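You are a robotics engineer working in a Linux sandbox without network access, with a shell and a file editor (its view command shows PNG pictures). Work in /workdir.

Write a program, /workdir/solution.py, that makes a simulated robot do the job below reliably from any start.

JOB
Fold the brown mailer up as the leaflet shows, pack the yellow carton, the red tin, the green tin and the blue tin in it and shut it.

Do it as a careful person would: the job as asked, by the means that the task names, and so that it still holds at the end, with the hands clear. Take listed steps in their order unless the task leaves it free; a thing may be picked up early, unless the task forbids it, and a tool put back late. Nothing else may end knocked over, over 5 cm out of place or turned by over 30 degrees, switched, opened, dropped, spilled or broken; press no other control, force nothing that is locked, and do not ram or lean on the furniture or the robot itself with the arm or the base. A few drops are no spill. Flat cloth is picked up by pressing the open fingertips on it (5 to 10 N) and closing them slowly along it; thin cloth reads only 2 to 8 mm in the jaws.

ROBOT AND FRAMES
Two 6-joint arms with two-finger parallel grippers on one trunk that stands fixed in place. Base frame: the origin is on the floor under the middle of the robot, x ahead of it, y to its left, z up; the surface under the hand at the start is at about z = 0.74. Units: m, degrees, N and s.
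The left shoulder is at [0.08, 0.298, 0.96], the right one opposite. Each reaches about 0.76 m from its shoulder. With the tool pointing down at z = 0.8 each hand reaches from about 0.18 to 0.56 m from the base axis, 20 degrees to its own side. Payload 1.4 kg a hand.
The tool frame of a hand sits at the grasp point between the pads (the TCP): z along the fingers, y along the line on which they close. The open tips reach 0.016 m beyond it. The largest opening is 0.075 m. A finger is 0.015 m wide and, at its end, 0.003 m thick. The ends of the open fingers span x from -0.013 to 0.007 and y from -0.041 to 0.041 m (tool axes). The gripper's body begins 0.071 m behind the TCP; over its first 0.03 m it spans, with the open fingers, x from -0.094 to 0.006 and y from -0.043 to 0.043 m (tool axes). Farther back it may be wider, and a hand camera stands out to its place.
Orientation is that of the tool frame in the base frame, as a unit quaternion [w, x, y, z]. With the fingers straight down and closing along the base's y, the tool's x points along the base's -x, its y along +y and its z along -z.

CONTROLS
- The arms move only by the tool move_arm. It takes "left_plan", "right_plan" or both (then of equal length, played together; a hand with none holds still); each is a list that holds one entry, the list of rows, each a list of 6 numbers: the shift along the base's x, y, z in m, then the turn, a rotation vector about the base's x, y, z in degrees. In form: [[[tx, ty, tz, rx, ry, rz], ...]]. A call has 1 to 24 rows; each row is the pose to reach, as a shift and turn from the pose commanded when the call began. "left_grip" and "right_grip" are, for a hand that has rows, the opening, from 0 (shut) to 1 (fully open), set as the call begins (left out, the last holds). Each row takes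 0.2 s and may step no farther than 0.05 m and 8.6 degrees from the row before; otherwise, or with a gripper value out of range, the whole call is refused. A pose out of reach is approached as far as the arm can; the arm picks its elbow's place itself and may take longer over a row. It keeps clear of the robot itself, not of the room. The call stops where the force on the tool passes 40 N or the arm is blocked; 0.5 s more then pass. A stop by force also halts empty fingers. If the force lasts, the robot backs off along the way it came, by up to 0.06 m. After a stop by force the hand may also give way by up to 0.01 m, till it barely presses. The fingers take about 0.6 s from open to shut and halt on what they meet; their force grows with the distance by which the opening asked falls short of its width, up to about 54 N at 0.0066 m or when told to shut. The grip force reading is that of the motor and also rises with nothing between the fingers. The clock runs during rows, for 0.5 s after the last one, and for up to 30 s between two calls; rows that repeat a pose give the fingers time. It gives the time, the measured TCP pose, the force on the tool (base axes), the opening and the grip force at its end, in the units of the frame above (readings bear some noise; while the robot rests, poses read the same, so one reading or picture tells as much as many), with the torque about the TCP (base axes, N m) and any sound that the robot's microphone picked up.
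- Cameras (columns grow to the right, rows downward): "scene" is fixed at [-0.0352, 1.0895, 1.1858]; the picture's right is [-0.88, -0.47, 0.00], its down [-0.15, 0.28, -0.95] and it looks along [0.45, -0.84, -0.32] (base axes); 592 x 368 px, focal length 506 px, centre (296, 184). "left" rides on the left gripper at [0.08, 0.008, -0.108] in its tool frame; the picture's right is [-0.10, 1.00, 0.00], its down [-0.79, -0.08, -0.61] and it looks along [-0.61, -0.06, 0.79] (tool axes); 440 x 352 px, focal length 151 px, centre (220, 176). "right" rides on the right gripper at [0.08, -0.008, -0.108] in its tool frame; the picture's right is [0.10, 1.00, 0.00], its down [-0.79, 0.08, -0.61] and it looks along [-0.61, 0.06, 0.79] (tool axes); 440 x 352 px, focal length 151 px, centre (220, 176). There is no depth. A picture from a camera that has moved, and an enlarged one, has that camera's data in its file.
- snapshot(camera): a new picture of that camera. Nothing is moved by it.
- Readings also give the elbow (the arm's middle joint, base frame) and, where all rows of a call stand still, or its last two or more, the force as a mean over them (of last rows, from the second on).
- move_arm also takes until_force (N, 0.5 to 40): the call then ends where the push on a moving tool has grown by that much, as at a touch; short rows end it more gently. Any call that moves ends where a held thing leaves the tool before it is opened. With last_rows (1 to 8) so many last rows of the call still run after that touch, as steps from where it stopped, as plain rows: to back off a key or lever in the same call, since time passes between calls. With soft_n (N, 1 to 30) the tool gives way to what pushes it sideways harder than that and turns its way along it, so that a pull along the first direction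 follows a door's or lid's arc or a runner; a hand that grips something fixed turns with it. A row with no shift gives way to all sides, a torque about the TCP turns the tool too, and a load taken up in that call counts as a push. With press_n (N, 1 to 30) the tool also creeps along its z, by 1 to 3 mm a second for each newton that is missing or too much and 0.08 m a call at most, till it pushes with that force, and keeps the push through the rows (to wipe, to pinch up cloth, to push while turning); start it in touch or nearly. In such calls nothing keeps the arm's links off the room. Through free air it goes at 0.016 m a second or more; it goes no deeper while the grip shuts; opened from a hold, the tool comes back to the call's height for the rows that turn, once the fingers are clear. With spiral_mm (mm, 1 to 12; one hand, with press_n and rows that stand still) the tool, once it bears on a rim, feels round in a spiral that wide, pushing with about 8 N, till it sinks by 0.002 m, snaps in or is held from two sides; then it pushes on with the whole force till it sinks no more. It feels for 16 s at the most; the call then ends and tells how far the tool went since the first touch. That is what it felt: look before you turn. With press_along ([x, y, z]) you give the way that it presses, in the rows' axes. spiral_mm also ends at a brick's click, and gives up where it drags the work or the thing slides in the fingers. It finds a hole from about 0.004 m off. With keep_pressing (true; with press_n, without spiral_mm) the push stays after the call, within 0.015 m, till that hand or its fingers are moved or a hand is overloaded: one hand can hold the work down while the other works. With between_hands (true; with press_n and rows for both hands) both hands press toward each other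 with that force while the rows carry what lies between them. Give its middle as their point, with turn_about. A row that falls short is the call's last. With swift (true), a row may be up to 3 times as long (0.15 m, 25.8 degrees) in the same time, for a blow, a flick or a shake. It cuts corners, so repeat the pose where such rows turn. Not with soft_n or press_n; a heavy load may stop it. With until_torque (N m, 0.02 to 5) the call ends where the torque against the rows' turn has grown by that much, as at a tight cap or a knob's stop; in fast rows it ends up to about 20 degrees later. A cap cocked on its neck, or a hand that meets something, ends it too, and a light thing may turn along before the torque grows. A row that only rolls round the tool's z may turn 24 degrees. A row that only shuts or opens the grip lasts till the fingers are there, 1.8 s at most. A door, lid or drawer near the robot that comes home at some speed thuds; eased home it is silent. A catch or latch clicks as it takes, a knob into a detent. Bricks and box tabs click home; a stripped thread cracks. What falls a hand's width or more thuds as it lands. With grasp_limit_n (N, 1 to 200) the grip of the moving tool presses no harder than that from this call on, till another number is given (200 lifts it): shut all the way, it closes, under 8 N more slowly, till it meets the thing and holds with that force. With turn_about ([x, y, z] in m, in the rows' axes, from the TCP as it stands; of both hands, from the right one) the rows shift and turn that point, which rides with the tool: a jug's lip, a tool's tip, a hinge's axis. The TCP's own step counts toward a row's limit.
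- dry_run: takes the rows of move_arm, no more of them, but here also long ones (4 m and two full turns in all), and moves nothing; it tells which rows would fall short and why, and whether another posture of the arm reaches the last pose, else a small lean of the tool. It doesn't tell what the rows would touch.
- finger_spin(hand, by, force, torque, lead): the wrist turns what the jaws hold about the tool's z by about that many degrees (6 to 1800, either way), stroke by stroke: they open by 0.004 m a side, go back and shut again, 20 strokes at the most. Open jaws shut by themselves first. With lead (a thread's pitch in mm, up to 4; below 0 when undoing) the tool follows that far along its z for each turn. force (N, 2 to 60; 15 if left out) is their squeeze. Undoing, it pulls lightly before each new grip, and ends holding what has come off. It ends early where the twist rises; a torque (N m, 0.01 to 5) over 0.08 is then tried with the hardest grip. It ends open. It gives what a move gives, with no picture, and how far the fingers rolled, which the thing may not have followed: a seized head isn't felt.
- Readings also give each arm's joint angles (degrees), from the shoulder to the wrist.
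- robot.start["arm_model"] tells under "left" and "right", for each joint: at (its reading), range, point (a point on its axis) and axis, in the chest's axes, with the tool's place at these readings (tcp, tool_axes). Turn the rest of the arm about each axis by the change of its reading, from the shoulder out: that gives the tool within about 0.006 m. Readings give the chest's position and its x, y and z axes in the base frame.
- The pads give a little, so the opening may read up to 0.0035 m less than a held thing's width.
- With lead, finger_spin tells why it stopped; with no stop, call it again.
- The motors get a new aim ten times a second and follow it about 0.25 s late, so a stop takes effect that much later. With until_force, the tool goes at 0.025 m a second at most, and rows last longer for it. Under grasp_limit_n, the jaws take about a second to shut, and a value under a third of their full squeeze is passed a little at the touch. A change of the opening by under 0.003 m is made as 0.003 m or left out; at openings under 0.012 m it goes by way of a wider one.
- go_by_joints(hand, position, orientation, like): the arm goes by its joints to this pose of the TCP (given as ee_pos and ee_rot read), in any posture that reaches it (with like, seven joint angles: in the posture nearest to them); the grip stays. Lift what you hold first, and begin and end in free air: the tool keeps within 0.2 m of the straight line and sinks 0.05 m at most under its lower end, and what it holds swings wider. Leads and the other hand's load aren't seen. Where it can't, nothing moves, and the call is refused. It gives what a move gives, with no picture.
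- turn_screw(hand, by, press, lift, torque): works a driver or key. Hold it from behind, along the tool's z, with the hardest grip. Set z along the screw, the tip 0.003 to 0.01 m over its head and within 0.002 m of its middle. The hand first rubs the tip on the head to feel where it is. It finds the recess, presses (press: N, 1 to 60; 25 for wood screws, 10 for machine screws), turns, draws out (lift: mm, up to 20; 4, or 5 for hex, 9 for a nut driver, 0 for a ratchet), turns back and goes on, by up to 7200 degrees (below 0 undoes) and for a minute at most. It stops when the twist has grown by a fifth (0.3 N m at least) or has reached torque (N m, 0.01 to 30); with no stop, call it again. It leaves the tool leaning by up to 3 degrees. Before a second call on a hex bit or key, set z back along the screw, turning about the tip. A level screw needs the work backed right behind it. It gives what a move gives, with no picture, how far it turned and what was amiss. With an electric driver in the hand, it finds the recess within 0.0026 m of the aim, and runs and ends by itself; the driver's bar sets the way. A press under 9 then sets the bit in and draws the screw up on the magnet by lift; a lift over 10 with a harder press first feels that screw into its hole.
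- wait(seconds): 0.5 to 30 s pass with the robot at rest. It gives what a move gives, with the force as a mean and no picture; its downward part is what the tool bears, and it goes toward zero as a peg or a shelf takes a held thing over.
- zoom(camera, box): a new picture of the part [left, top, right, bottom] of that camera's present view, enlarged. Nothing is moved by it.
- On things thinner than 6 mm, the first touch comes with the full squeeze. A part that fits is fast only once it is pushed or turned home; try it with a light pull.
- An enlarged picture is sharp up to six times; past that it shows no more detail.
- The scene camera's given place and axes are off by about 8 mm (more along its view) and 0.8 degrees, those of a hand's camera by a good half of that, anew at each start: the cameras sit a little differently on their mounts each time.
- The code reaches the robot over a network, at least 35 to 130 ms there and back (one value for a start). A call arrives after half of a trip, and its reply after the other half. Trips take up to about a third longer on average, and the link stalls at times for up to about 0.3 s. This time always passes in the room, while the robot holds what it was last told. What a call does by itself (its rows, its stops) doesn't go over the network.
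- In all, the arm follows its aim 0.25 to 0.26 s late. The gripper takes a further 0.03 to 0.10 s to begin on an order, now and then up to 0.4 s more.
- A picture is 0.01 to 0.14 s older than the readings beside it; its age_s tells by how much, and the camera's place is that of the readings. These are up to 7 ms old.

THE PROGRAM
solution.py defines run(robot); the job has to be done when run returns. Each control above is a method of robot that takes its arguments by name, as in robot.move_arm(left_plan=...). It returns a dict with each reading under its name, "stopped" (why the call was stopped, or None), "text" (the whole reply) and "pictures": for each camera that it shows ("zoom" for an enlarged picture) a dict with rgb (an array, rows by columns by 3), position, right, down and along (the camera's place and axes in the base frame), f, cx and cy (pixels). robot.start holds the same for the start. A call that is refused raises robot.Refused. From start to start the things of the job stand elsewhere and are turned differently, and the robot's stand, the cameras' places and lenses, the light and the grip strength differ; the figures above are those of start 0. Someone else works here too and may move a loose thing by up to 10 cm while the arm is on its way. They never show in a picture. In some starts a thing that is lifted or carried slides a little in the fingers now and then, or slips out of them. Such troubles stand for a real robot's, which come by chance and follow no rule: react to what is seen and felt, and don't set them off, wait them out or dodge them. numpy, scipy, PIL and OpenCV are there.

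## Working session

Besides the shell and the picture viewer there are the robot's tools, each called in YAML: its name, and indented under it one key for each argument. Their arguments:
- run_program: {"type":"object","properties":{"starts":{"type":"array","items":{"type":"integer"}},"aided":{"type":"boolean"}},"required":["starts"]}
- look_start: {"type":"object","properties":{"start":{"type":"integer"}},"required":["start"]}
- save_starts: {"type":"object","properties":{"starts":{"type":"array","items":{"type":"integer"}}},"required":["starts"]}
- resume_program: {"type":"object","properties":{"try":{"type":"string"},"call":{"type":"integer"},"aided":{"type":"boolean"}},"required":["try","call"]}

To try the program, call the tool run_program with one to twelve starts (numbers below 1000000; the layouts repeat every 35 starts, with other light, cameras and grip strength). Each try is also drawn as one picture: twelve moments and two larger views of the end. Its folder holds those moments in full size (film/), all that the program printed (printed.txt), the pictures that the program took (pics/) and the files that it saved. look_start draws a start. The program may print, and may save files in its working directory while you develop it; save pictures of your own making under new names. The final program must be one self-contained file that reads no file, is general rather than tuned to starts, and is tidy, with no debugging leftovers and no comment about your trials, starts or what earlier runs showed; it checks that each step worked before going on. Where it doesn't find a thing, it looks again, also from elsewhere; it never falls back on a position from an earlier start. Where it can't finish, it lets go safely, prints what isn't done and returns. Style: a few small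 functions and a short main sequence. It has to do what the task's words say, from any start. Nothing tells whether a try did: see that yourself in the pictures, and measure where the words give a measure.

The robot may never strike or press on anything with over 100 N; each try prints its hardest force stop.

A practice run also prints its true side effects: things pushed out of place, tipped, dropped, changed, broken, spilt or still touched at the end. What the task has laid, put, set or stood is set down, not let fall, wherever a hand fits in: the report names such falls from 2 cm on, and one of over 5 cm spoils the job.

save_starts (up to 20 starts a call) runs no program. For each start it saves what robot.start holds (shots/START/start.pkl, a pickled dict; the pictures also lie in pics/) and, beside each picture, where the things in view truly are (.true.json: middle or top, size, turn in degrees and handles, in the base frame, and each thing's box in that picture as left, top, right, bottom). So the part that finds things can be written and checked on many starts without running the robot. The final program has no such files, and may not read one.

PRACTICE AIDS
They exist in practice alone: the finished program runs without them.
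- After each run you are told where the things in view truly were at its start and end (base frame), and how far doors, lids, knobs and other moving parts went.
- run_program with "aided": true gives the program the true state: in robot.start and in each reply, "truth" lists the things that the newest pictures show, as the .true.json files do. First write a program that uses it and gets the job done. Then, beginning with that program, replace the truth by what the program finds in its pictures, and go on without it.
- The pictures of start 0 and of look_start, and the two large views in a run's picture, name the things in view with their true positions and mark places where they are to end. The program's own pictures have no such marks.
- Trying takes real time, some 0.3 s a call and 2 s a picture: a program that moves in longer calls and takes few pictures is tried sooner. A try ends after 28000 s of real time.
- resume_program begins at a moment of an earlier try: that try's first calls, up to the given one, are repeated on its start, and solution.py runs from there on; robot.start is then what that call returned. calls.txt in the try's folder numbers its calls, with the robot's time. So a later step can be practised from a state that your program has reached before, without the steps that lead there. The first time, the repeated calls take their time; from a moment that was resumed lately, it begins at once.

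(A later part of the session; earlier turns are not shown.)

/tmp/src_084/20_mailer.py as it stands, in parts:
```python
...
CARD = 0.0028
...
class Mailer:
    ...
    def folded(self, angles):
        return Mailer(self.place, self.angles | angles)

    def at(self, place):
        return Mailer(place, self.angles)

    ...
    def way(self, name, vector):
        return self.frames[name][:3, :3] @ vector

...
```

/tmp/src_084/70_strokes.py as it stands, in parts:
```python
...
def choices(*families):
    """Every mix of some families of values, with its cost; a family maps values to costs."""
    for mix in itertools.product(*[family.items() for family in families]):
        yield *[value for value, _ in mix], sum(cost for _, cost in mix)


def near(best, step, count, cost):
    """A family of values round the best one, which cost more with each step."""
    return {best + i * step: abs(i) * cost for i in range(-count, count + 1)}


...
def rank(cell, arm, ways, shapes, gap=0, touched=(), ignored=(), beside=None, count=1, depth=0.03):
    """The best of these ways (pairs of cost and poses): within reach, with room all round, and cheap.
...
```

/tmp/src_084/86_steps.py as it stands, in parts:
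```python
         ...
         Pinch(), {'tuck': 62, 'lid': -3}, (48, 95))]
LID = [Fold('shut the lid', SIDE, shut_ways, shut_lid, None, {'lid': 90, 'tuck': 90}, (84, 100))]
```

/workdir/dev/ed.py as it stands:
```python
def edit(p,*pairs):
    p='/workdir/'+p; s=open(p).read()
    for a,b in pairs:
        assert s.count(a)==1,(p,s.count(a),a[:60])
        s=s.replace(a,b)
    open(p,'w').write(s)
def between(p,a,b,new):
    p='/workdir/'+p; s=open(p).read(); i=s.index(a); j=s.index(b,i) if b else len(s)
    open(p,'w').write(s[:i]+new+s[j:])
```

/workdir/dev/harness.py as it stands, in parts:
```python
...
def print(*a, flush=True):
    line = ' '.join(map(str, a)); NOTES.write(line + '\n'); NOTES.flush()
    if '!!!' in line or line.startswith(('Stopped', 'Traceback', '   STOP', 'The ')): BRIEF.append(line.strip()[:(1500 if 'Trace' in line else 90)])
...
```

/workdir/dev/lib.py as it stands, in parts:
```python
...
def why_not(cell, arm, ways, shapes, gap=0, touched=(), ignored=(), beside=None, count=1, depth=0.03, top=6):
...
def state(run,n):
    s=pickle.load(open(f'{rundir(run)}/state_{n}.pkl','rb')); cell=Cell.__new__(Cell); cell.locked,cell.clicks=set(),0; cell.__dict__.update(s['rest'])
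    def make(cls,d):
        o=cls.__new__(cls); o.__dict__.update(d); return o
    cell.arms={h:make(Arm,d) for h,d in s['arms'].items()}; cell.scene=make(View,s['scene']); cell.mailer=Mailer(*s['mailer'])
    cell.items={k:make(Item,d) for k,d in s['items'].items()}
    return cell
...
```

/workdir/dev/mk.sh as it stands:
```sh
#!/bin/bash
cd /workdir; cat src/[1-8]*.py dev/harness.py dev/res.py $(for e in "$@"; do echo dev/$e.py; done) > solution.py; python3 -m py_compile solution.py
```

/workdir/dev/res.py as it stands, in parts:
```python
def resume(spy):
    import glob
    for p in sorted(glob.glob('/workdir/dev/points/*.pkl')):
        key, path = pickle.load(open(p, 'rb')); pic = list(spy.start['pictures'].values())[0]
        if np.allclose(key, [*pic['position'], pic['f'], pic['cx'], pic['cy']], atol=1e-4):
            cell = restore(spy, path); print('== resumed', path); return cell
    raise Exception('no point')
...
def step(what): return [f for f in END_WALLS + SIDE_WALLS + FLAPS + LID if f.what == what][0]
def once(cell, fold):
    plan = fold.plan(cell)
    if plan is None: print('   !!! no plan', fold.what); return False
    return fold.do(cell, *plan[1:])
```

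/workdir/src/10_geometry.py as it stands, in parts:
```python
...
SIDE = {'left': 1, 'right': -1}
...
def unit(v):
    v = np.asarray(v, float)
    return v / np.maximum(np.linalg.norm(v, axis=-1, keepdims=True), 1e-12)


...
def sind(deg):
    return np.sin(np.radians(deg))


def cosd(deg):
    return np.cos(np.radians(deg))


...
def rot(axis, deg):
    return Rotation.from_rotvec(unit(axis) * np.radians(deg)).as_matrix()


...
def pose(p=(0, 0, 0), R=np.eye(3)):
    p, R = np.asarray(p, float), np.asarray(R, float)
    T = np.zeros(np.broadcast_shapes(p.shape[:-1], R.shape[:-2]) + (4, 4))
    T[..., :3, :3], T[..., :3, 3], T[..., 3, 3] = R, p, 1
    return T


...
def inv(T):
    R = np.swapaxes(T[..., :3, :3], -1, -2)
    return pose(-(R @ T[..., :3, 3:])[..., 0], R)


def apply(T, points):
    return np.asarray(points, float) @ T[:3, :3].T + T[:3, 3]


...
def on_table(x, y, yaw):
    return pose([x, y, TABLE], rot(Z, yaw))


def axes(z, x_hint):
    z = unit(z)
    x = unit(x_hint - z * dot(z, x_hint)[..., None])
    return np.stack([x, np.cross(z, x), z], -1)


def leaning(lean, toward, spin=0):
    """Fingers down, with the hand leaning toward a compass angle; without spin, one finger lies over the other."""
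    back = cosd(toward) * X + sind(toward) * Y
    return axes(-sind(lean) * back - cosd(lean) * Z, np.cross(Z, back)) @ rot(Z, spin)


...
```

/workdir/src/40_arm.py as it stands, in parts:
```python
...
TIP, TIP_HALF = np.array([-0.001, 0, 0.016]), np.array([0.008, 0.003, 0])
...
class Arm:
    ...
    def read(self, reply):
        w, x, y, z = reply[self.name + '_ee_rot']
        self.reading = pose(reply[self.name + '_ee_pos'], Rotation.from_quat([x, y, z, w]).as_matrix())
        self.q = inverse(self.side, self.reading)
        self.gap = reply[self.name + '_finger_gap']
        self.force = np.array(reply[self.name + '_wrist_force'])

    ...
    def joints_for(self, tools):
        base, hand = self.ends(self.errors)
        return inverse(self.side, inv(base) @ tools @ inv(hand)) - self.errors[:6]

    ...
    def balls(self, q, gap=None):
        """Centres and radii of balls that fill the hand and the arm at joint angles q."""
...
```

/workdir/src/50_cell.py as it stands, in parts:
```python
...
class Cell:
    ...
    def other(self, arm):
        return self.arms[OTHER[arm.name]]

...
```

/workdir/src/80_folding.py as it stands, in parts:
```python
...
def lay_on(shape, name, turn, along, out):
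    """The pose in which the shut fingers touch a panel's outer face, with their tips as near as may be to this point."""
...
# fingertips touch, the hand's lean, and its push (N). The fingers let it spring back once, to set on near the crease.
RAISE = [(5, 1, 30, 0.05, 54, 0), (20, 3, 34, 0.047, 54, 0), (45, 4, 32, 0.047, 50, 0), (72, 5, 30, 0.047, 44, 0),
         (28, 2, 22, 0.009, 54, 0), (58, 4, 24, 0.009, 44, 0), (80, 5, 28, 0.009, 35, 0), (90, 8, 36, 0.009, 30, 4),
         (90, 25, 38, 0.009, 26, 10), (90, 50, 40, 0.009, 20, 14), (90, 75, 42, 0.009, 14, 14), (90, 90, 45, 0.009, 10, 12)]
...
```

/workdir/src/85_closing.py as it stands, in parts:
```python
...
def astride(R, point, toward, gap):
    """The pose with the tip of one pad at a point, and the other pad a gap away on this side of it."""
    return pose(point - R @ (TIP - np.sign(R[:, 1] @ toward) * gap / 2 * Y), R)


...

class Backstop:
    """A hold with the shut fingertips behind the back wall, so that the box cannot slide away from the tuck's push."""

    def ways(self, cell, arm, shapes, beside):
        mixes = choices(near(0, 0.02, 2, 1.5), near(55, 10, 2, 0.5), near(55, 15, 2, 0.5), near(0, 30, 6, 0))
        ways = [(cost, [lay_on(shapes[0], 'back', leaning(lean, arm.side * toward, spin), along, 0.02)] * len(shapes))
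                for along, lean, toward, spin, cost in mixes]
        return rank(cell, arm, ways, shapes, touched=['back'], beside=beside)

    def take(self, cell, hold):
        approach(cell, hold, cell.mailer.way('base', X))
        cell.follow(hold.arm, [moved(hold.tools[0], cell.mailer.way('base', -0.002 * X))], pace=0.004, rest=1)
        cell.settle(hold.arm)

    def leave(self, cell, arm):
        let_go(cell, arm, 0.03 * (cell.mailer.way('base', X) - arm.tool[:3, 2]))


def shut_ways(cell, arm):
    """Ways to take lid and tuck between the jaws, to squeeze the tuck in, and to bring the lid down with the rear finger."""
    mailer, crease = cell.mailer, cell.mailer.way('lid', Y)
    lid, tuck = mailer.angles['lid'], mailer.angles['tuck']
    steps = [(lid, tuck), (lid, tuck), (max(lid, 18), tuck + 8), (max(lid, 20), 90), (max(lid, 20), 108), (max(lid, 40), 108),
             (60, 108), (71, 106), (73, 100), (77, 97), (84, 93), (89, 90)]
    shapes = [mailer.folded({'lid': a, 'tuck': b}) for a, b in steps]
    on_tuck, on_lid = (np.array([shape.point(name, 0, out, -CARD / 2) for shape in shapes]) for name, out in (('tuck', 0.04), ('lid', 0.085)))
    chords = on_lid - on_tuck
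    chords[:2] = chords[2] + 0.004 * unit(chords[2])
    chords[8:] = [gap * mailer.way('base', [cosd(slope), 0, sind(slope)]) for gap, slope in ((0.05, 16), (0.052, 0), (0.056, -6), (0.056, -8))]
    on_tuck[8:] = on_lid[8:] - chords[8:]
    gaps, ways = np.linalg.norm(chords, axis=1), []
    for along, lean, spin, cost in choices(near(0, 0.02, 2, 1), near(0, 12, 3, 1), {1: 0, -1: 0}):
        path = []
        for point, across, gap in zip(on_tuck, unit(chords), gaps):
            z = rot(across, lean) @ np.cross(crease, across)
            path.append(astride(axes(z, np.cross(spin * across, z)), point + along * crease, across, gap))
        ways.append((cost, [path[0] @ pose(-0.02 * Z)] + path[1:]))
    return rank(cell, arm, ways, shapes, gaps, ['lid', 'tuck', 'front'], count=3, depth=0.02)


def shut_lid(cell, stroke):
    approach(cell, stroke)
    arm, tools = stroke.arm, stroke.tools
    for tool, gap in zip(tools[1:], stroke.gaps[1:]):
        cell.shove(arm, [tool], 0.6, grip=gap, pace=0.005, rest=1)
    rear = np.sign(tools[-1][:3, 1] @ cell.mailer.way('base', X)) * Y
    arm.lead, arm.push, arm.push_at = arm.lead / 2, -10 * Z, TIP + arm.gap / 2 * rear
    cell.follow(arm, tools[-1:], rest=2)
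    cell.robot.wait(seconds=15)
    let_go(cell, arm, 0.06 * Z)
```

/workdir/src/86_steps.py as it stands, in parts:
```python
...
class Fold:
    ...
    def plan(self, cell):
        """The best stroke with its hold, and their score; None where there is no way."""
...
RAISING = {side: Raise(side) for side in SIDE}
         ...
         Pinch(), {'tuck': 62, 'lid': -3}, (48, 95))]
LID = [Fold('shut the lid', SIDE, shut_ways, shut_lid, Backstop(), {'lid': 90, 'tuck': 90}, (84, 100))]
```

```bash
cd /workdir; cat > /tmp/t.py <<'E'
exec(open('/workdir/dev/lib.py').read())
cell=state('085_start16',1243)
cell.leaflet=on_table(2,2,0)
M=cell.mailer
for x,y,yaw in [(0.36,-0.03,-40),(0.34,-0.03,-40),(0.36,0.0,-40),(0.34,0.0,-40),(0.36,0.03,-40),(0.36,-0.03,-30),(0.36,0,-30),(0.38,0,-30),(0.36,0,-20),(0.36,0,-50),(0.36,0,-65),(0.36,-0.05,-80)]:
    cell.mailer=M.at(on_table(x,y,yaw))
    for name in SIDE:
        ss=shut_ways(cell,cell.arms[name])
        if not ss: continue
        s=ss[0]; arm=cell.other(s.arm); out=[]
        for along in (0,0.03,0.05,0.07,0.09):
            ways=[(0,[lay_on(s.shapes[0],'back',leaning(lean,arm.side*toward,spin),arm.side*along,0.02)]*len(s.shapes)) for lean in (20,35,50,65,80) for toward in (45,60,75,85,95,110) for spin in range(-180,180,30)]
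            h=rank(cell,arm,ways,s.shapes,touched=['back'],beside=s.balls())
            if h:
                T=inv(cell.mailer.place)@h[0].tools[0]; out.append(f'{along} s{h[0].score:.0f} tip{(apply(T,TIP)*1000).round()} z{T[:3,2]} x{T[:3,0]}')
        print(x,y,yaw,name,round(s.score,1),*out[:2],sep='  ')
E
time python3 /tmp/t.py
```

```text
0.36  -0.03  -40  right  8.7
0.34  -0.03  -40  right  7.4
0.36  0.0  -40  right  9.5
0.34  0.0  -40  right  7.5
0.36  0.03  -40  right  9.5
0.36  -0.03  -30  right  6.5
0.36  0  -30  right  6.5
0.38  0  -30  right  6.5
0.36  0  -20  right  0.1  0.03 s-4 tip[74. 30. 21.] z[-0.07 -0.76 -0.64] x[-1.    0.09 -0.  ]  0.05 s-5 tip[74. 50. 21.] z[-0.07 -0.76 -0.64] x[-0.89 -0.24  0.38]
0.36  0  -50  right  8.5
0.36  0  -65  right  9.4
0.36  -0.05  -80  right  9.5
real	0m7.776s
user	0m7.645s
sys	0m0.305s
```

```bash
cd /workdir; cat > /tmp/t.py <<'E'
exec(open('/workdir/dev/lib.py').read())
cell=state('085_start16',1243)
cell.leaflet=on_table(2,2,0)
M=cell.mailer
for x,y,yaw in [(0.36,-0.03,-40),(0.36,0.03,-40),(0.34,0.06,-40),(0.36,0.03,-30)]:
    cell.mailer=M.at(on_table(x,y,yaw))
    s=shut_ways(cell,cell.arms['right'])[0]; arm=cell.other(s.arm); out=[]
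    for along in (0.03,0.06,0.09):
        print(x,y,yaw,along,s.score)
        ways=[(0,[lay_on(s.shapes[0],'back',leaning(lean,arm.side*toward,spin),arm.side*along,0.02)]*len(s.shapes)) for lean in (20,35,50,65,80) for toward in (45,60,75,85,95,110) for spin in range(-180,180,30)]
        why_not(cell,arm,ways,s.shapes,touched=['back'],beside=s.balls(),top=2)
E
time python3 /tmp/t.py | cut -c1-230 | grep -v '^ \[\|^\[\['
```

```text
0.36 -0.03 -40 0.03 8.682087928655662
360 ways 26 in reach; best reach 25.328015539243147
211 cost 0 reach 5 [-0.26 -0.72 -0.64] [-0.7   0.6  -0.38] [(('lid', 0), np.float64(-10.3)), (('lid', 1), np.float64(-10.3)), (('left wing', 1), np.float64(-9.0)), (('left wing', 0), np.float64(-9.0))]
136 cost 0 reach 10 [-0.2  -0.54 -0.82] [-0.71 -0.5   0.5 ] [(('beside', 0), np.float64(-12.8)), (('beside', 1), np.float64(-12.8)), (('beside', 2), np.float64(-12.8)), (('beside', 3), np.float64(-12.8))]
0.36 -0.03 -40 0.06 8.682087928655662
360 ways 21 in reach; best reach 21.745795819641515
212 cost 0 reach 6 [-0.26 -0.72 -0.64] [-0.28  0.69 -0.66] [(('left wing', 0), np.float64(-7.2)), (('left wing', 1), np.float64(-7.2)), (('lid', 1), np.float64(-7.2)), (('lid', 0), np.float64(-7.2))]
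136 cost 0 reach 5 [-0.2  -0.54 -0.82] [-0.71 -0.5   0.5 ] [(('lid', 2), np.float64(-8.0)), (('left outer', 0), np.float64(-6.2)), (('left outer', 2), np.float64(-6.2)), (('left outer', 1), np.float64(-6.2))]
0.36 -0.03 -40 0.09 8.682087928655662
360 ways 21 in reach; best reach 22.497609940398533
208 cost 0 reach 4 [-0.26 -0.72 -0.64] [-0.66 -0.35  0.66] [(('left outer', 0), np.float64(-1.6)), (('left outer', 1), np.float64(-1.6)), (('left outer', 2), np.float64(-1.6)), (('left outer', 3), np.float64(-1.6))]
212 cost 0 reach 9 [-0.26 -0.72 -0.64] [-0.28  0.69 -0.66] [(('left outer', 0), np.float64(-2.0)), (('left outer', 1), np.float64(-2.0)), (('left outer', 2), np.float64(-2.0)), (('left outer', 3), np.float64(-2.0))]
0.36 0.03 -40 0.03 9.540094591880656
360 ways 49 in reach; best reach 33.31549315859077
211 cost 0 reach 18 [-0.26 -0.72 -0.64] [-0.7   0.6  -0.38] [(('lid', 0), np.float64(-10.3)), (('lid', 1), np.float64(-10.3)), (('left wing', 1), np.float64(-9.0)), (('left wing', 0), np.float64(-9.0))]
283 cost 0 reach 9 [-0.31 -0.85 -0.42] [-0.74  0.49 -0.45] [(('left wing', 0), np.float64(-11.4)), (('left wing', 1), np.float64(-11.4)), (('lid', 1), np.float64(-11.3)), (('lid', 0), np.float64(-11.3))]
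0.36 0.03 -40 0.06 9.540094591880656
360 ways 38 in reach; best reach 29.008486368828713
210 cost 0 reach 3 [-0.26 -0.72 -0.64] [-0.94  0.34  0.  ] [(('left outer', 0), np.float64(-4.8)), (('left outer', 1), np.float64(-4.8)), (('left outer', 2), np.float64(-4.8)), (('left outer', 3), np.float64(-4.8))]
206 cost 0 reach 7 [-0.26 -0.72 -0.64] [ 0.28 -0.69  0.66] [(('left outer', 0), np.float64(-5.1)), (('left outer', 1), np.float64(-5.1)), (('left outer', 2), np.float64(-5.1)), (('left outer', 3), np.float64(-5.1))]
0.36 0.03 -40 0.09 9.540094591880656
360 ways 34 in reach; best reach 28.940172206282824
208 cost 0 reach 8 [-0.26 -0.72 -0.64] [-0.66 -0.35  0.66] [(('left outer', 0), np.float64(-1.6)), (('left outer', 1), np.float64(-1.6)), (('left outer', 2), np.float64(-1.6)), (('left outer', 3), np.float64(-1.6))]
212 cost 0 reach 17 [-0.26 -0.72 -0.64] [-0.28  0.69 -0.66] [(('left outer', 0), np.float64(-2.0)), (('left outer', 1), np.float64(-2.0)), (('left outer', 2), np.float64(-2.0)), (('left outer', 3), np.float64(-2.0))]
0.34 0.06 -40 0.03 5.409366097715077
360 ways 83 in reach; best reach 40.28814287897174
211 cost 0 reach 32 [-0.26 -0.72 -0.64] [-0.7   0.6  -0.38] [(('beside', 0), np.float64(-12.4)), (('beside', 1), np.float64(-12.4)), (('beside', 2), np.float64(-12.4)), (('beside', 3), np.float64(-12.4))]
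135 cost 0 reach 32 [-0.2  -0.54 -0.82] [-0.28 -0.77  0.57] [(('lid', 0), np.float64(-13.8)), (('lid', 1), np.float64(-13.8)), (('beside', 0), np.float64(-13.3)), (('beside', 1), np.float64(-13.3))]
0.34 0.06 -40 0.06 5.409366097715077
360 ways 73 in reach; best reach 36.87452707876372
206 cost 0 reach 12 [-0.26 -0.72 -0.64] [ 0.28 -0.69  0.66] [(('beside', 0), np.float64(-5.2)), (('beside', 1), np.float64(-5.2)), (('beside', 2), np.float64(-5.2)), (('beside', 3), np.float64(-5.2))]
136 cost 0 reach 31 [-0.2  -0.54 -0.82] [-0.71 -0.5   0.5 ] [(('lid', 2), np.float64(-8.0)), (('beside', 0), np.float64(-7.9)), (('beside', 1), np.float64(-7.9)), (('beside', 2), np.float64(-7.9))]
0.34 0.06 -40 0.09 5.409366097715077
360 ways 62 in reach; best reach 38.853551523851316
134 cost 0 reach 12 [-0.2  -0.54 -0.82] [ 0.23 -0.84  0.5 ] [(('left outer', 0), np.float64(-2.4)), (('left outer', 1), np.float64(-2.4)), (('left outer', 2), np.float64(-2.4)), (('left outer', 3), np.float64(-2.4))]
206 cost 0 reach 20 [-0.26 -0.72 -0.64] [ 0.28 -0.69  0.66] [(('left outer', 0), np.float64(-3.0)), (('left outer', 1), np.float64(-3.0)), (('left outer', 2), np.float64(-3.0)), (('left outer', 3), np.float64(-3.0))]
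0.36 0.03 -30 0.03 6.53076192371072
360 ways 86 in reach; best reach 42.91434446652572
198 cost 0 reach 5 [-0.32 -0.69 -0.64] [-0.91  0.42  0.  ] [(('lid', 0), np.float64(-4.4)), (('lid', 1), np.float64(-4.4)), (('left wing', 2), np.float64(-2.7)), (('left wing', 3), np.float64(-2.2))]
354 cost 0 reach 10 [-0.17 -0.97 -0.17] [-0.98  0.17  0.  ] [(('table', 0), np.float64(-4.5)), (('table', 1), np.float64(-4.5)), (('table', 3), np.float64(-4.5)), (('table', 2), np.float64(-4.5))]
0.36 0.03 -30 0.06 6.53076192371072
360 ways 81 in reach; best reach 41.012079787388714
282 cost 0 reach 24 [-0.16 -0.89 -0.42] [-0.98  0.17 -0.  ] [(('left outer', 0), np.float64(-3.0)), (('left outer', 1), np.float64(-3.0)), (('left outer', 2), np.float64(-3.0)), (('left outer', 3), np.float64(-3.0))]
110 cost 0 reach 20 [-0.33 -0.47 -0.82] [ 0.   -0.87  0.5 ] [(('left top', 0), np.float64(-3.1)), (('left top', 1), np.float64(-3.1)), (('left top', 2), np.float64(-3.1)), (('left top', 3), np.float64(-3.1))]
0.36 0.03 -30 0.09 6.53076192371072
360 ways 79 in reach; best reach 38.825452418556864
13 cost 0 reach 15 [-0.3  -0.17 -0.94] [ 0.03 -0.98  0.17] [(('left outer', 0), np.float64(-1.2)), (('left outer', 1), np.float64(-1.2)), (('left outer', 2), np.float64(-1.2)), (('left outer', 3), np.float64(-1.2))]
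127 cost 0 reach 8 [-0.24 -0.52 -0.82] [-0.61  0.74 -0.29] [(('left outer', 0), np.float64(-1.2)), (('left outer', 1), np.float64(-1.2)), (('left outer', 2), np.float64(-1.2)), (('left outer', 3), np.float64(-1.2))]
real	0m8.125s
user	0m6.637s
sys	0m1.686s
```

```bash
cd /workdir; cat > /tmp/t.py <<'E'
exec(open('/workdir/dev/lib.py').read())
cell=state('085_start16',1243)
cell.leaflet=on_table(2,2,0)
M=cell.mailer
for yaw in (-22,-30,-40,-60,-80):
  for x,y in [(0.33,0),(0.36,0),(0.39,0),(0.33,0.04),(0.36,0.04),(0.39,0.04),(0.36,0.08),(0.36,-0.04)]:
    cell.mailer=M.at(on_table(x,y,yaw))
    for name in SIDE:
        ss=shut_ways(cell,cell.arms[name])
        if not ss: continue
        best=[]
        for s in ss:
          arm=cell.other(s.arm); balls=s.balls()
          for along in (0.0,0.04,0.06,0.08):
            ways=[(0,[lay_on(s.shapes[0],'back',leaning(lean,arm.side*toward,spin),arm.side*along,0.015)]*2) for lean in (35,50,60,70) for toward in (30,50,60,70,80) for spin in range(-180,180,30)]
            h=rank(cell,arm,ways,[s.shapes[0],s.shapes[6]],touched=['back',arm.name+' outer',arm.name+' top',arm.name+' back ear'],beside=balls,depth=0.05)
            if h:
                T=inv(cell.mailer.place)@h[0].tools[0]; best.append((h[0].score+s.score-along*50,f'{s.score:.0f} {along} s{h[0].score:.0f} tip{(apply(T,TIP)*1000).round()} z{T[:3,2]} x{T[:3,0]}'))
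        print(x,y,yaw,name,round(ss[0].score,1),*[b for a,b in sorted(best)[::-1][:1]],sep='  ',flush=True)
E
time python3 /tmp/t.py
```

```text
0.33  0  -22  right  5.5  6 0.08 s7 tip[74. 80. 16.] z[-0.1  -0.56 -0.82] x[-0.92 -0.25  0.29]
0.36  0  -22  right  3.1  3 0.08 s-1 tip[73. 80. 16.] z[-0.29 -0.5  -0.82] x[ 0.55 -0.79  0.29]
0.33  0.04  -22  right  5.5  6 0.0 s4 tip[74.  0. 16.] z[-0.15 -0.85 -0.5 ] x[-0.98  0.17  0.  ]
0.36  0.04  -22  right  4.1  4 0.08 s0 tip[79. 80. 16.] z[-0.13 -0.75 -0.64] x[ 0.8  -0.47  0.38]
0.36  0.08  -22  right  4.0  4 0.08 s3 tip[79. 80. 16.] z[-0.13 -0.75 -0.64] x[ 0.8  -0.47  0.38]
0.36  -0.04  -22  right  0.9
0.33  0  -30  right  -1.4  -1 0.08 s0 tip[79. 80. 16.] z[-0.13 -0.75 -0.64] x[ 0.8  -0.47  0.38]
0.36  0  -30  right  6.5
0.39  0  -30  right  6.1
0.33  0.04  -30  right  -1.4  -1 0.08 s2 tip[76. 80. 16.] z[-0.2  -0.54 -0.82] x[ 0.67 -0.68  0.29]
0.36  0.04  -30  right  6.5  7 0.08 s-1 tip[76. 80. 16.] z[-0.2  -0.54 -0.82] x[ 0.67 -0.68  0.29]
0.39  0.04  -30  right  5.5
0.36  0.08  -30  right  6.5  7 0.08 s-1 tip[76. 80. 16.] z[-0.2  -0.54 -0.82] x[ 0.67 -0.68  0.29]
0.36  -0.04  -30  right  6.5
0.33  0  -40  right  6.6  3 0.08 s-4 tip[79. 80. 16.] z[-0.1  -0.56 -0.82] x[ 0.78 -0.55  0.29]
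0.36  0  -40  right  9.5
0.39  0  -40  right  6.5
0.33  0.04  -40  right  6.6  4 0.08 s-1 tip[79. 80. 16.] z[-0.1  -0.56 -0.82] x[ 0.78 -0.55  0.29]
0.36  0.04  -40  right  9.5
0.39  0.04  -40  right  7.5
0.36  0.08  -40  right  8.1
0.36  -0.04  -40  right  8.2
0.33  0  -60  right  11.0
0.36  0  -60  right  11.0
0.39  0  -60  right  10.0
0.33  0.04  -60  right  7.8
0.36  0.04  -60  right  7.8
0.39  0.04  -60  right  9.5
0.36  0.08  -60  right  4.7
0.36  -0.04  -60  right  11.0
0.33  0  -80  right  2.1
0.36  0  -80  right  5.7
0.39  0  -80  right  6.5
0.39  0.04  -80  right  -1.3
0.36  -0.04  -80  right  9.5
real	0m20.676s
user	0m20.673s
sys	0m0.200s
```

```bash
cd /workdir; cat > /tmp/e.py <<'E'
exec(open('dev/ed.py').read())
between('src/85_closing.py', 'class Backstop:', 'def shut_lid', '''def shut_ways(cell, arm):
    """Ways to take lid and tuck between the jaws, to squeeze the tuck in, and to bring the lid down with the rear finger.

    The fingers go deep down the wedge, so that the push on the tuck is small and the push on the lid keeps the box from sliding.
    """
    mailer, crease = cell.mailer, cell.mailer.way('lid', Y)
    lid, tuck = mailer.angles['lid'], mailer.angles['tuck']
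    steps = [(lid, tuck, 40, 85), (lid, tuck, 40, 85), (max(lid, 18), tuck + 8, 40, 85), (max(lid, 20), 90, 44, 76),
             (max(lid, 20), 108, 49, 64), (max(lid, 40), 108, 49, 64), (58, 108, 49, 64), (67, 108, 48, 64),
             (72, 100, 0, 68), (77, 97, 0, 74), (84, 93, 0, 80), (89, 90, 0, 85)]
    shapes = [mailer.folded({'lid': step[0], 'tuck': step[1]}) for step in steps]
    on_tuck, on_lid = (np.array([shape.point(name, 0, step[i] / 1000, -CARD / 2) for shape, step in zip(shapes, steps)])
                       for name, i in (('tuck', 2), ('lid', 3)))
    chords = on_lid - on_tuck
    chords[:2] = chords[2] + 0.004 * unit(chords[2])
    chords[8:] = [gap * mailer.way('base', [cosd(slope), 0, sind(slope)]) for gap, slope in ((0.066, 12), (0.064, 0), (0.06, -6), (0.056, -8))]
    on_tuck[8:] = on_lid[8:] - chords[8:]
    gaps, ways = np.linalg.norm(chords, axis=1), []
    for along, lean, spin, cost in choices(near(0, 0.02, 2, 1), near(0, 12, 3, 1), {1: 0, -1: 0}):
        path = []
        for point, across, gap in zip(on_tuck, unit(chords), gaps):
            z = rot(across, lean) @ np.cross(crease, across)
            path.append(astride(axes(z, np.cross(spin * across, z)), point + along * crease, across, gap))
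        ways.append((cost, [path[0] @ pose(-0.02 * Z)] + path[1:]))
    return rank(cell, arm, ways, shapes, gaps, ['lid', 'tuck', 'front'], count=3, depth=0.02)


''')
edit('src/86_steps.py', ("shut_ways, shut_lid, Backstop(),", "shut_ways, shut_lid, None,"))
E
python3 /tmp/e.py; cat > /tmp/t.py <<'E'
exec(open('/workdir/dev/lib.py').read())
cell=state('085_start16',1243)
for s in shut_ways(cell,cell.arms['right']):
    print(s.score); T=inv(cell.mailer.place)@s.tools
s=shut_ways(cell,cell.arms['right'])[0]; T=inv(cell.mailer.place)@s.tools
for t,g,q in zip(T,s.gaps,s.arm.joints_for(s.tools).round()): print('  ',apply(t,[TIP+g/2*Y,TIP-g/2*Y]).ravel()*1000,round(g*1000),t[:3,2],q)
E
python3 /tmp/t.py
```

```text
5.360770815818103
4.932088626236807
4.311328671636422
   [ 61.2   -8.13 229.41 117.8   -8.13 185.75] 71 [-0.56  0.41 -0.72] [ 14.  41.  60.  76.  44. -29.]
   [ 50.04  -0.   214.94 106.64  -0.   171.29] 71 [-0.56  0.41 -0.72] [ 16.  41.  64.  71.  44. -26.]
   [-14.37  -0.   188.49  39.07   0.   147.27] 67 [-0.56  0.41 -0.72] [ 24.  31.  86.  51.  44. -16.]
   [-20.47   0.   169.45  39.32  -0.   137.9 ] 68 [-0.43  0.41 -0.81] [ 27.  27.  92.  44.  54. -13.]
   [-18.12   0.   154.12  43.43   0.   126.62] 67 [-0.37  0.41 -0.83] [ 28.  26.  95.  40.  57. -13.]
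   [-43.31   0.   120.71  23.93  -0.   115.93] 67 [-0.06  0.41 -0.91] [ 40.  20. 105.  28.  80.  -8.]
   [-54.96   0.    84.88  10.47   0.   101.1 ] 67 [ 0.22  0.41 -0.89] [ 51.  22. 111.  20. 100.  -5.]
   [-56.36   0.    67.03   5.64   0.    92.3 ] 67 [ 0.34  0.41 -0.85] [ 56.  25. 112.  16. 110.  -5.]
   [-64.8    0.    74.62  -0.24   0.    88.35] 66 [ 0.19  0.41 -0.89] [ 52.  23. 112.  18.  99.  -4.]
   [-71.79   0.    84.01  -7.79  -0.    84.01] 64 [ 0.    0.41 -0.91] [ 47.  23. 111.  19.  86.  -3.]
   [-75.09   0.    82.03 -15.41   0.    75.76] 60 [-0.1   0.41 -0.91] [ 45.  24. 111.  19.  80.  -3.]
   [-76.42   0.    76.68 -20.96  -0.    68.88] 56 [-0.13  0.41 -0.9 ] [ 44.  24. 111.  17.  78.  -3.]
```

```bash
cd /workdir; cat > dev/e1.py <<'E'
PEEK, PEEK_FOLLOW = ('shut_lid', 'raise_side'), ()
def experiment(spy):
    cell = resume(spy)
    once(cell, step('raise the left side' if spy.n == 751 else 'shut the lid'))
E
cat > /tmp/e.py <<'E'
exec(open('dev/ed.py').read())
edit('src/80_folding.py', ("RAISE = [(5, 1, 30, 0.05, 54, 0), (20, 3, 34, 0.047, 54, 0), (45, 4, 32, 0.047, 50, 0), (72, 5, 30, 0.047, 44, 0),\n",
"RAISE = [(4, 2, 38, 0.036, 54, 0), (13, 6, 46, 0.036, 54, 0), (26, 9, 48, 0.037, 52, 0), (48, 8, 40, 0.04, 48, 0), (72, 6, 32, 0.043, 44, 0),\n"))
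E
python3 /tmp/e.py; dev/mk.sh pk e1; cat > /tmp/t.py <<'E'
exec(open('/workdir/dev/lib.py').read())
import re
for d in sorted(glob.glob('/workdir/runs/085*')):
    out=[]
    for m in re.finditer(r'== (\d+) raise the (\w+) side \w+ (\S+)',open(d+'/notes.txt').read()):
        cell=state(os.path.basename(d),int(m.group(1)))
        p=RAISING[m.group(2)].plan(cell)
        out.append(f'{m.group(2)} was {m.group(3)} now '+('None' if p is None else f'{p[1].score:.0f}/{p[2].score:.0f}'))
    print(os.path.basename(d),*out[:3],sep=' | ')
E
python3 /tmp/t.py
```

```text
085_start0 | left was 6/1 now 4/2 | right was 7/5 now 7/5
085_start1 | left was 5/5 now 3/5 | right was 7/4 now 7/4
085_start10 | left was 4/1 now 3/1 | right was 7/3 now 7/3
085_start11 | left was 4/1 now 2/2 | right was -2/3 now -2/3
085_start13
085_start14 | left was 6/2 now 5/2 | left was 5/2 now 3/4 | left was 0/5 now 3/5
085_start15 | left was -1/4 now -1/4 | right was 7/4 now 7/4
085_start16 | left was 6/1 now 4/1 | right was 6/3 now 6/3
085_start17 | left was 4/2 now 3/2 | right was 6/2 now 6/2
085_start4 | left was 6/4 now 4/4 | right was 7/3 now 7/3
085_start6 | left was 6/2 now 4/2 | right was 6/-0 now 6/-0
085_start9 | left was 4/3 now 3/3 | right was 7/2 now 7/2
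```

resume_program:
  try: "085_start16"
  call: 1243
  aided: true

```text
start 16: the program ran to its end; ended at 2250 s after 40 calls; force stops 0; side effects: none; picture: runs/088_start16/film.png
truly, at the start (base frame, m): brown mailer middle [0.273, 0.024, 0.741], turned -109.0 degrees; yellow carton middle [0.391, -0.291, 0.751], turned 123.0 degrees; brown mailer inside top [0.277, 0.023, 0.743], turned -109.0 degrees; red tin middle [0.209, 0.271, 0.75], turned -143.0 degrees; green tin middle [0.327, 0.313, 0.75], turned -129.0 degrees; blue tin middle [0.492, -0.257, 0.75], turned 37.0 degrees; brown mailer left wall top middle [0.33, 0.186, 0.741], turned to 0.0 degrees (shut 90.0, open 0.0); brown mailer left inner wall middle [0.342, 0.22, 0.741], turned to 0.0 degrees (shut 90.0, open 0.0); brown mailer left outer wall middle [0.318, 0.152, 0.741], turned to 0.0 degrees (shut 90.0, open 0.0); brown mailer left back ear middle [0.406, 0.114, 0.741], turned to 0.0 degrees (shut 90.0, open 0.0); brown mailer right back ear middle [0.321, -0.129, 0.741], turned to 0.0 degrees (shut 90.0, open 0.0); brown mailer left front ear middle [0.226, 0.177, 0.741], turned to -0.0 degrees (shut 90.0, open 0.0); brown mailer right outer wall middle [0.228, -0.104, 0.741], turned to 0.0 degrees (shut 90.0, open 0.0); brown mailer right lid wing middle [0.417, -0.149, 0.741], turned to 0.0 degrees (shut 90.0, open 0.0); brown mailer back wall middle [0.365, -0.008, 0.741], turned to -0.0 degrees (shut 90.0, open 0.0); brown mailer right wall top middle [0.216, -0.138, 0.741], turned to 0.0 degrees (shut 90.0, open 0.0)
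truly, at the end (base frame, m): brown mailer middle [0.373, -0.025, 0.741], turned -130.0 degrees; yellow carton middle [0.329, -0.062, 0.754], turned -40.0 degrees; red tin middle [0.405, -0.019, 0.753], turned -104.0 degrees; green tin middle [0.387, 0.033, 0.753], turned 157.0 degrees; blue tin middle [0.347, -0.01, 0.753], turned -79.0 degrees; brown mailer tuck flap middle [0.32, 0.02, 0.868], turned to 48.7 degrees (shut 90.0, open 0.0); brown mailer left lid wing middle [0.426, 0.045, 0.822], turned to 100.4 degrees (shut 90.0, open 0.0); brown mailer right lid wing middle [0.312, -0.092, 0.822], turned to 93.3 degrees (shut 90.0, open 0.0); brown mailer left wall top middle [0.437, 0.052, 0.806], turned to 91.5 degrees (shut 90.0, open 0.0); brown mailer right wall top middle [0.308, -0.101, 0.807], turned to 89.9 degrees (shut 90.0, open 0.0); brown mailer lid middle [0.381, -0.032, 0.841], turned to 55.2 degrees (shut 90.0, open 0.0); brown mailer left outer wall middle [0.439, 0.055, 0.774], turned to 89.6 degrees (shut 90.0, open 0.0); brown mailer front wall middle [0.324, 0.016, 0.774], turned to 91.1 degrees (shut 90.0, open 0.0); brown mailer right outer wall middle [0.306, -0.104, 0.774], turned to 89.6 degrees (shut 90.0, open 0.0); brown mailer right inner wall middle [0.311, -0.099, 0.775], turned to 89.5 degrees (shut 90.0, open 0.0); brown mailer back wall middle [0.421, -0.065, 0.774], turned to 91.2 degrees (shut 90.0, open 0.0)
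truly, parts that move: brown mailer left wall top turns from 90 (shut) to 0 (open) degrees: 0 at the start, 0 to 91.6 on the way, 91.5 at the end; brown mailer left inner wall turns from 90 (shut) to 0 (open) degrees: 0 at the start, 0 to 87.8 on the way, 87.8 at the end; brown mailer left outer wall turns from 90 (shut) to 0 (open) degrees: 0 at the start, 0 to 89.6 on the way, 89.6 at the end; brown mailer left back ear turns from 90 (shut) to 0 (open) degrees: 0 at the start, 0 to 0 on the way, 0 at the end; brown mailer right back ear turns from 90 (shut) to 0 (open) degrees: 0 at the start, 0 to 0 on the way, 0 at the end; brown mailer left front ear turns from 90 (shut) to 0 (open) degrees: -0 at the start, -0 to 89.6 on the way, 89.6 at the end; brown mailer right outer wall turns from 90 (shut) to 0 (open) degrees: 0 at the start, 0 to 89.6 on the way, 89.6 at the end; brown mailer right lid wing turns from 90 (shut) to 0 (open) degrees: 0 at the start, 0 to 93.3 on the way, 93.3 at the end
!!! NOT DONE shut the lid 1283
end 1283 real 37 cpu 2
```

```bash
cd /workdir; cat runs/088_start16/notes.txt | cut -c1-150; grep shut_lid runs/088_start16/trace.txt | cut -c1-150; cat dev/pics.py; python3 dev/pics.py 088 zoom 4 400 1:13
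```

```text
== resumed /workdir/runs/085_start16/state_1243.pkl
== 1243 shut the lid right 5  (real 0, waited 0)
   [1249] approach<shut_lid [363.5 -30.2 -40.1] err [-9.5 -7.2 -1.1] n649 s0.003 LW=89(100)
   [1255] peek shut_lid: [373. -23. -39. 741.   0.] tuck=61 lid=-6 RW=93 LW=100 back=90 RT=90 LT=92 RI=90 RO=90 LO=90 front=90 LFE=90
   [1257] peek shut_lid: [373. -23. -39. 741.   0.] tuck=70 lid=16 RW=93 LW=100 RT=90 back=91 LT=92 front=90 RI=90 RO=90 LO=90 LFE=90
   [1259] peek shut_lid: [373. -23. -39. 741.   0.] tuck=81 lid=22 RW=93 LW=100 RT=90 back=91 LT=92 front=90 RI=90 RO=90 LO=90 LFE=90
   [1261] peek shut_lid: [373. -23. -39. 741.   0.] tuck=98 lid=24 RW=93 LW=100 RT=90 back=91 LT=92 front=90 RI=90 RO=90 LO=90 LFE=90
   [1263] peek shut_lid: [373. -23. -39. 741.   0.] tuck=103 lid=44 RW=93 LW=100 front=90 RT=90 back=91 LT=92 RI=90 RO=90 LFE=90 LO=90
   [1265] peek shut_lid: [379. -28. -39. 741.   0.] tuck=95 lid=60 front=90 RW=93 LW=100 RT=90 LT=92 RI=90 back=91 RO=90 LFE=90 LO=90
   [1267] peek shut_lid: [384. -31. -39. 741.   0.] tuck=87 lid=69 front=91 RW=93 LW=100 RT=90 LT=92 RI=90 LFE=90 RO=90 back=91 LO=90
   [1269] peek shut_lid: [384. -31. -39. 741.   0.] tuck=70 lid=74 front=91 RW=93 LW=100 RT=90 LT=92 RI=90 LFE=90 RO=90 back=91 LO=90
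   [1271] peek shut_lid: [381. -30. -39. 741.   0.] tuck=60 lid=79 front=91 RW=93 RT=90 LW=100 RI=90 LT=92 RO=90 back=91 LO=90
   [1273] peek shut_lid: [374. -25. -40. 741.   0.] lid=84 tuck=60 front=91 RW=93 RT=90 LW=100 RI=90 LT=92 RO=90 LFE=90 back=91 LO=90
   [1275] peek shut_lid: [374. -25. -40. 741.   0.] lid=86 tuck=51 front=91 RW=93 RT=90 LW=100 RI=90 LT=92 RO=90 LFE=90 back=91 LO=90
   [1283] inspect<do [363.9 -34.1 -40.5] err [-9.1 -9.1 -0.5] n978 s0.003 lid=57(55) tuck=49(49) LW=89(100) RW=90(93)
   !!! NOT DONE shut the lid 1283
== end 1283 real 37 waited 36 cpu 2
1245 r n13 tip[110.4 -12.7 228. ] miss[ 7.8  3.3 -1.2] F[-9.3 -0.1 -3.4] gap 72.1 lead[0. 0. 0. 0. 0. 0.] travel<approach<shut_lid
1246 r n2 tip[108.6 -17.9 226.2] miss[ 3.3  0.3 -3.1] F[ 7.9  1.4 -0.9] gap 72.1 lead[0. 0. 0. 0. 0. 0.] travel<approach<shut_lid
1250 r n4 tip[ 91.  -18.6 213.7] miss[-6.5 -3.5  0.3] F[ 7.5 -0.4  0.9] gap 72.1 lead[0. 0. 0. 0. 0. 0.] approach<shut_lid<do
1251 r n2 tip[ 94.  -11.9 216. ] miss[-0.2 -0.5  2.6] F[-4.6 -0.8 -1.4] gap 72.1 lead[ 0.2 -0.2  0.1 -2.3  0.   0.5] settle<approach<shut_lid
1252 r n2 tip[ 92.  -13.8 214.2] miss[-3.  -0.6  0.7] F[ 6.7 -0.1  1.1] gap 72.1 lead[ 0.2 -0.3  0.6 -1.8  0.2  0.6] settle<approach<shut_lid
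1253 r n2 tip[ 92.5 -11.2 214.7] miss[-1.   1.   1.3] F[-0.8 -0.4 -0.3] gap 72.1 lead[ 0.3 -0.2  0.4 -2.5  0.5  0.7] settle<approach<shut_lid
1254 r n7 tip[ 74.7  -1.6 193.9] miss[-3.7  1.1  0.7] F[-0.1 -0.5 -0.3] gap 72.1 lead[ 0.3 -0.2  0.4 -2.5  0.5  0.7] shove<shut_lid<do
1256 r n16 tip[ 13.9   2.1 168.5] miss[2.4 0.5 0.5] F[7.7 0.2 1.2] gap 68.2 lead[ 0.   0.1 -0.1 -2.7  0.7  0.5] shove<shut_lid<do
1258 r n4 tip[  6.2   1.8 157.6] miss[-1.2  3.2  3.8] F[ 1.8 -0.3  1.6] gap 68.0 lead[ 0.3  0.1 -0.2 -2.   1.1  0.5] shove<shut_lid<do
1260 r n4 tip[  8.5   1.3 144. ] miss[-2.1  3.5  3.6] F[-3.4 -2.7  1.7] gap 68.1 lead[ 0.2  0.2  0.1 -2.1  2.2 -0.2] shove<shut_lid<do
1262 r n8 tip[-11.2   0.9 119.4] miss[-0.5  1.4  1. ] F[1.5 2.5 2.6] gap 68.1 lead[-0.   0.2  0.6 -2.4  2.5 -0.9] shove<shut_lid<do
1264 r n8 tip[-23.1  -0.4  96.3] miss[-0.9  0.3  3.3] F[-0.2  0.1  3.6] gap 68.3 lead[ 0.1  0.4  0.2 -1.6  2.7 -1.1] shove<shut_lid<do
1266 r n4 tip[-26.5   0.6  83.6] miss[-0.5  1.1  3.9] F[0.1 0.5 3.7] gap 67.2 lead[-0.   0.5  0.4 -1.5  1.6 -1.1] shove<shut_lid<do
1268 r n4 tip[-30.7   1.2  82.5] miss[ 2.  -0.2  1. ] F[-0.1  0.  -0.3] gap 65.5 lead[-0.1  0.5  0.1 -0.6  0.6 -0.6] shove<shut_lid<do
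1270 r n4 tip[-37.1  -0.   83.8] miss[ 1.9 -1.7 -0.2] F[3.7 2.5 2. ] gap 65.5 lead[-0.1  0.4  0.3 -0.6 -0.2 -0.9] shove<shut_lid<do
1272 r n3 tip[-45.5  -1.2  80.2] miss[-0.9 -0.8  1.3] F[-2.7 -3.1  2.6] gap 60.4 lead[ 0.1  0.5 -0.1 -0.1 -0.4 -0.3] shove<shut_lid<do
1274 r n3 tip[-46.5  -0.9  75.9] miss[ 0.9 -1.9  3.2] F[ 2.5 -0.4  9.5] gap 56.5 lead[ 0.1  0.5  0.1 -0.6 -0.1 -0.2] shove<shut_lid<do
1276 r n3 tip[-46.7  -1.9  74.2] miss[ 0.3 -2.6  1.5] F[-0.4 -1.2 15.1] gap 56.3 lead[ 0.   0.2  0.1 -0.3 -0.3 -0. ] shut_lid<do<once
1278 r n6 tip[-50.2  -8.5 133.7] miss[-6.5 -2.7 -0.4] F[ 0.4 -0.5 -1.8] gap 56.4 lead[0. 0. 0. 0. 0. 0.] let_go<shut_lid<do
import sys,glob,os
from PIL import Image,ImageDraw
run,pat,cols,w=sys.argv[1],sys.argv[2],int(sys.argv[3]),int(sys.argv[4]); sl=eval('slice('+sys.argv[5]+')') if len(sys.argv)>5 else slice(None)
fs=sorted(glob.glob(f'/workdir/runs/{run}/pics/*{pat}.png'),key=lambda f:int(os.path.basename(f).split('_')[0]))[sl]
ims=[Image.open(f).convert('RGB') for f in fs]; ims=[i.resize((w,int(i.height*w/i.width))) for i in ims]; h=max(i.height for i in ims)
W=Image.new('RGB',(cols*w,h*(-(-len(ims)//cols))))
for k,(i,f) in enumerate(zip(ims,fs)):
    ImageDraw.Draw(i).text((3,3),os.path.basename(f),fill='yellow'); W.paste(i,(k%cols*w,k//cols*h))
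W.save(os.environ.get('O','/tmp/a.png')); print(len(ims),W.size)Traceback (most recent call last):
  File "/workdir/dev/pics.py", line 3, in <module>
    run,pat,cols,w=sys.argv[1],sys.argv[2],int(sys.argv[3]),int(sys.argv[4]); sl=eval('slice('+sys.argv[5]+')') if len(sys.argv)>5 else slice(None)
                                                                                 ~~~~^^^^^^^^^^^^^^^^^^^^^^^^^^
  File "<string>", line 1
    slice(1:13)
           ^
SyntaxError: invalid syntax
```

View /tmp/a.png

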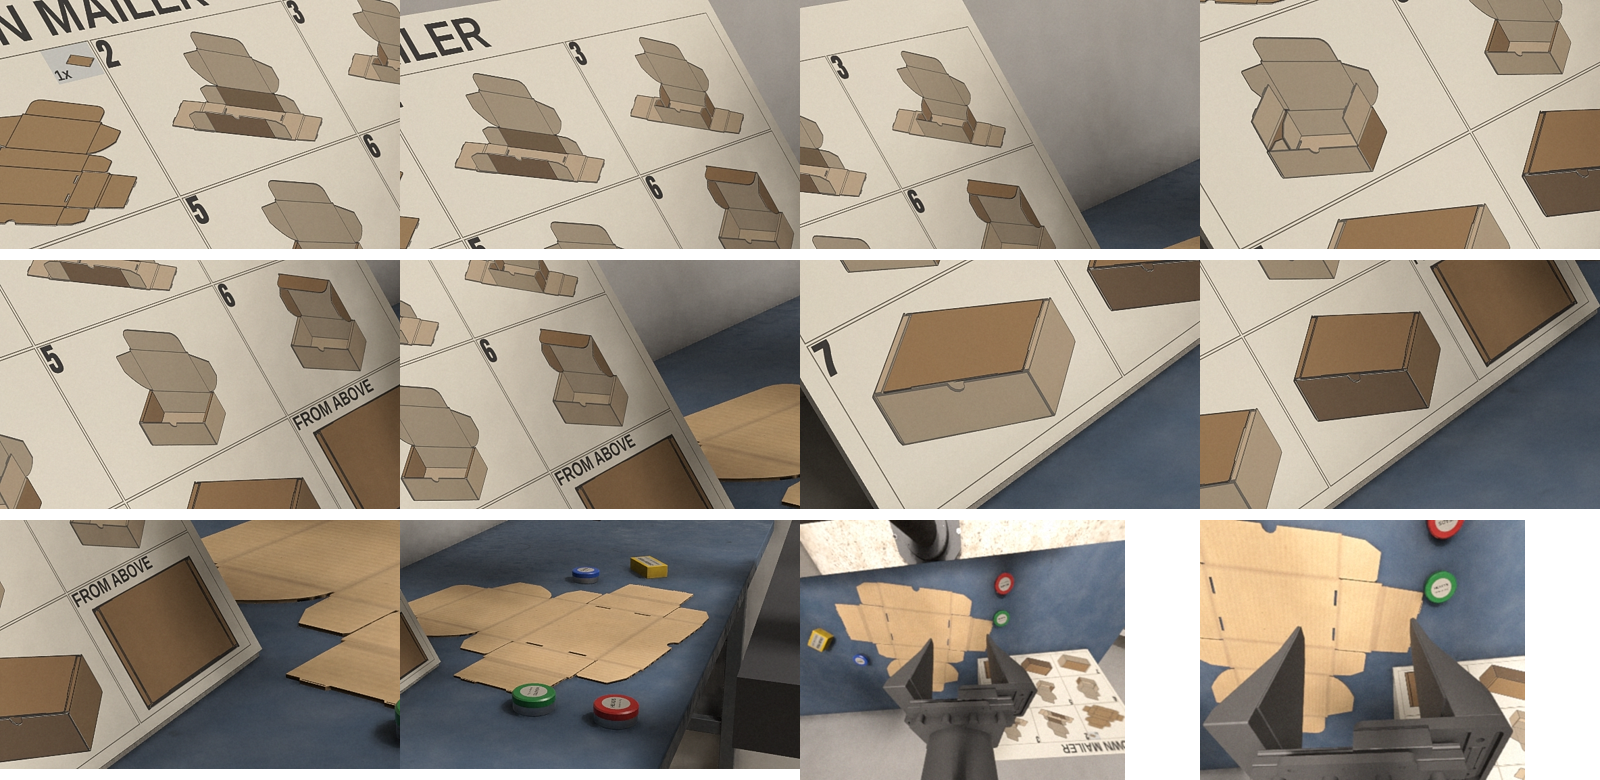

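```bash
cd /workdir; python3 dev/pics.py 088_start16 zoom 4 400 2,10
```

```text
8 (1600, 496)
```

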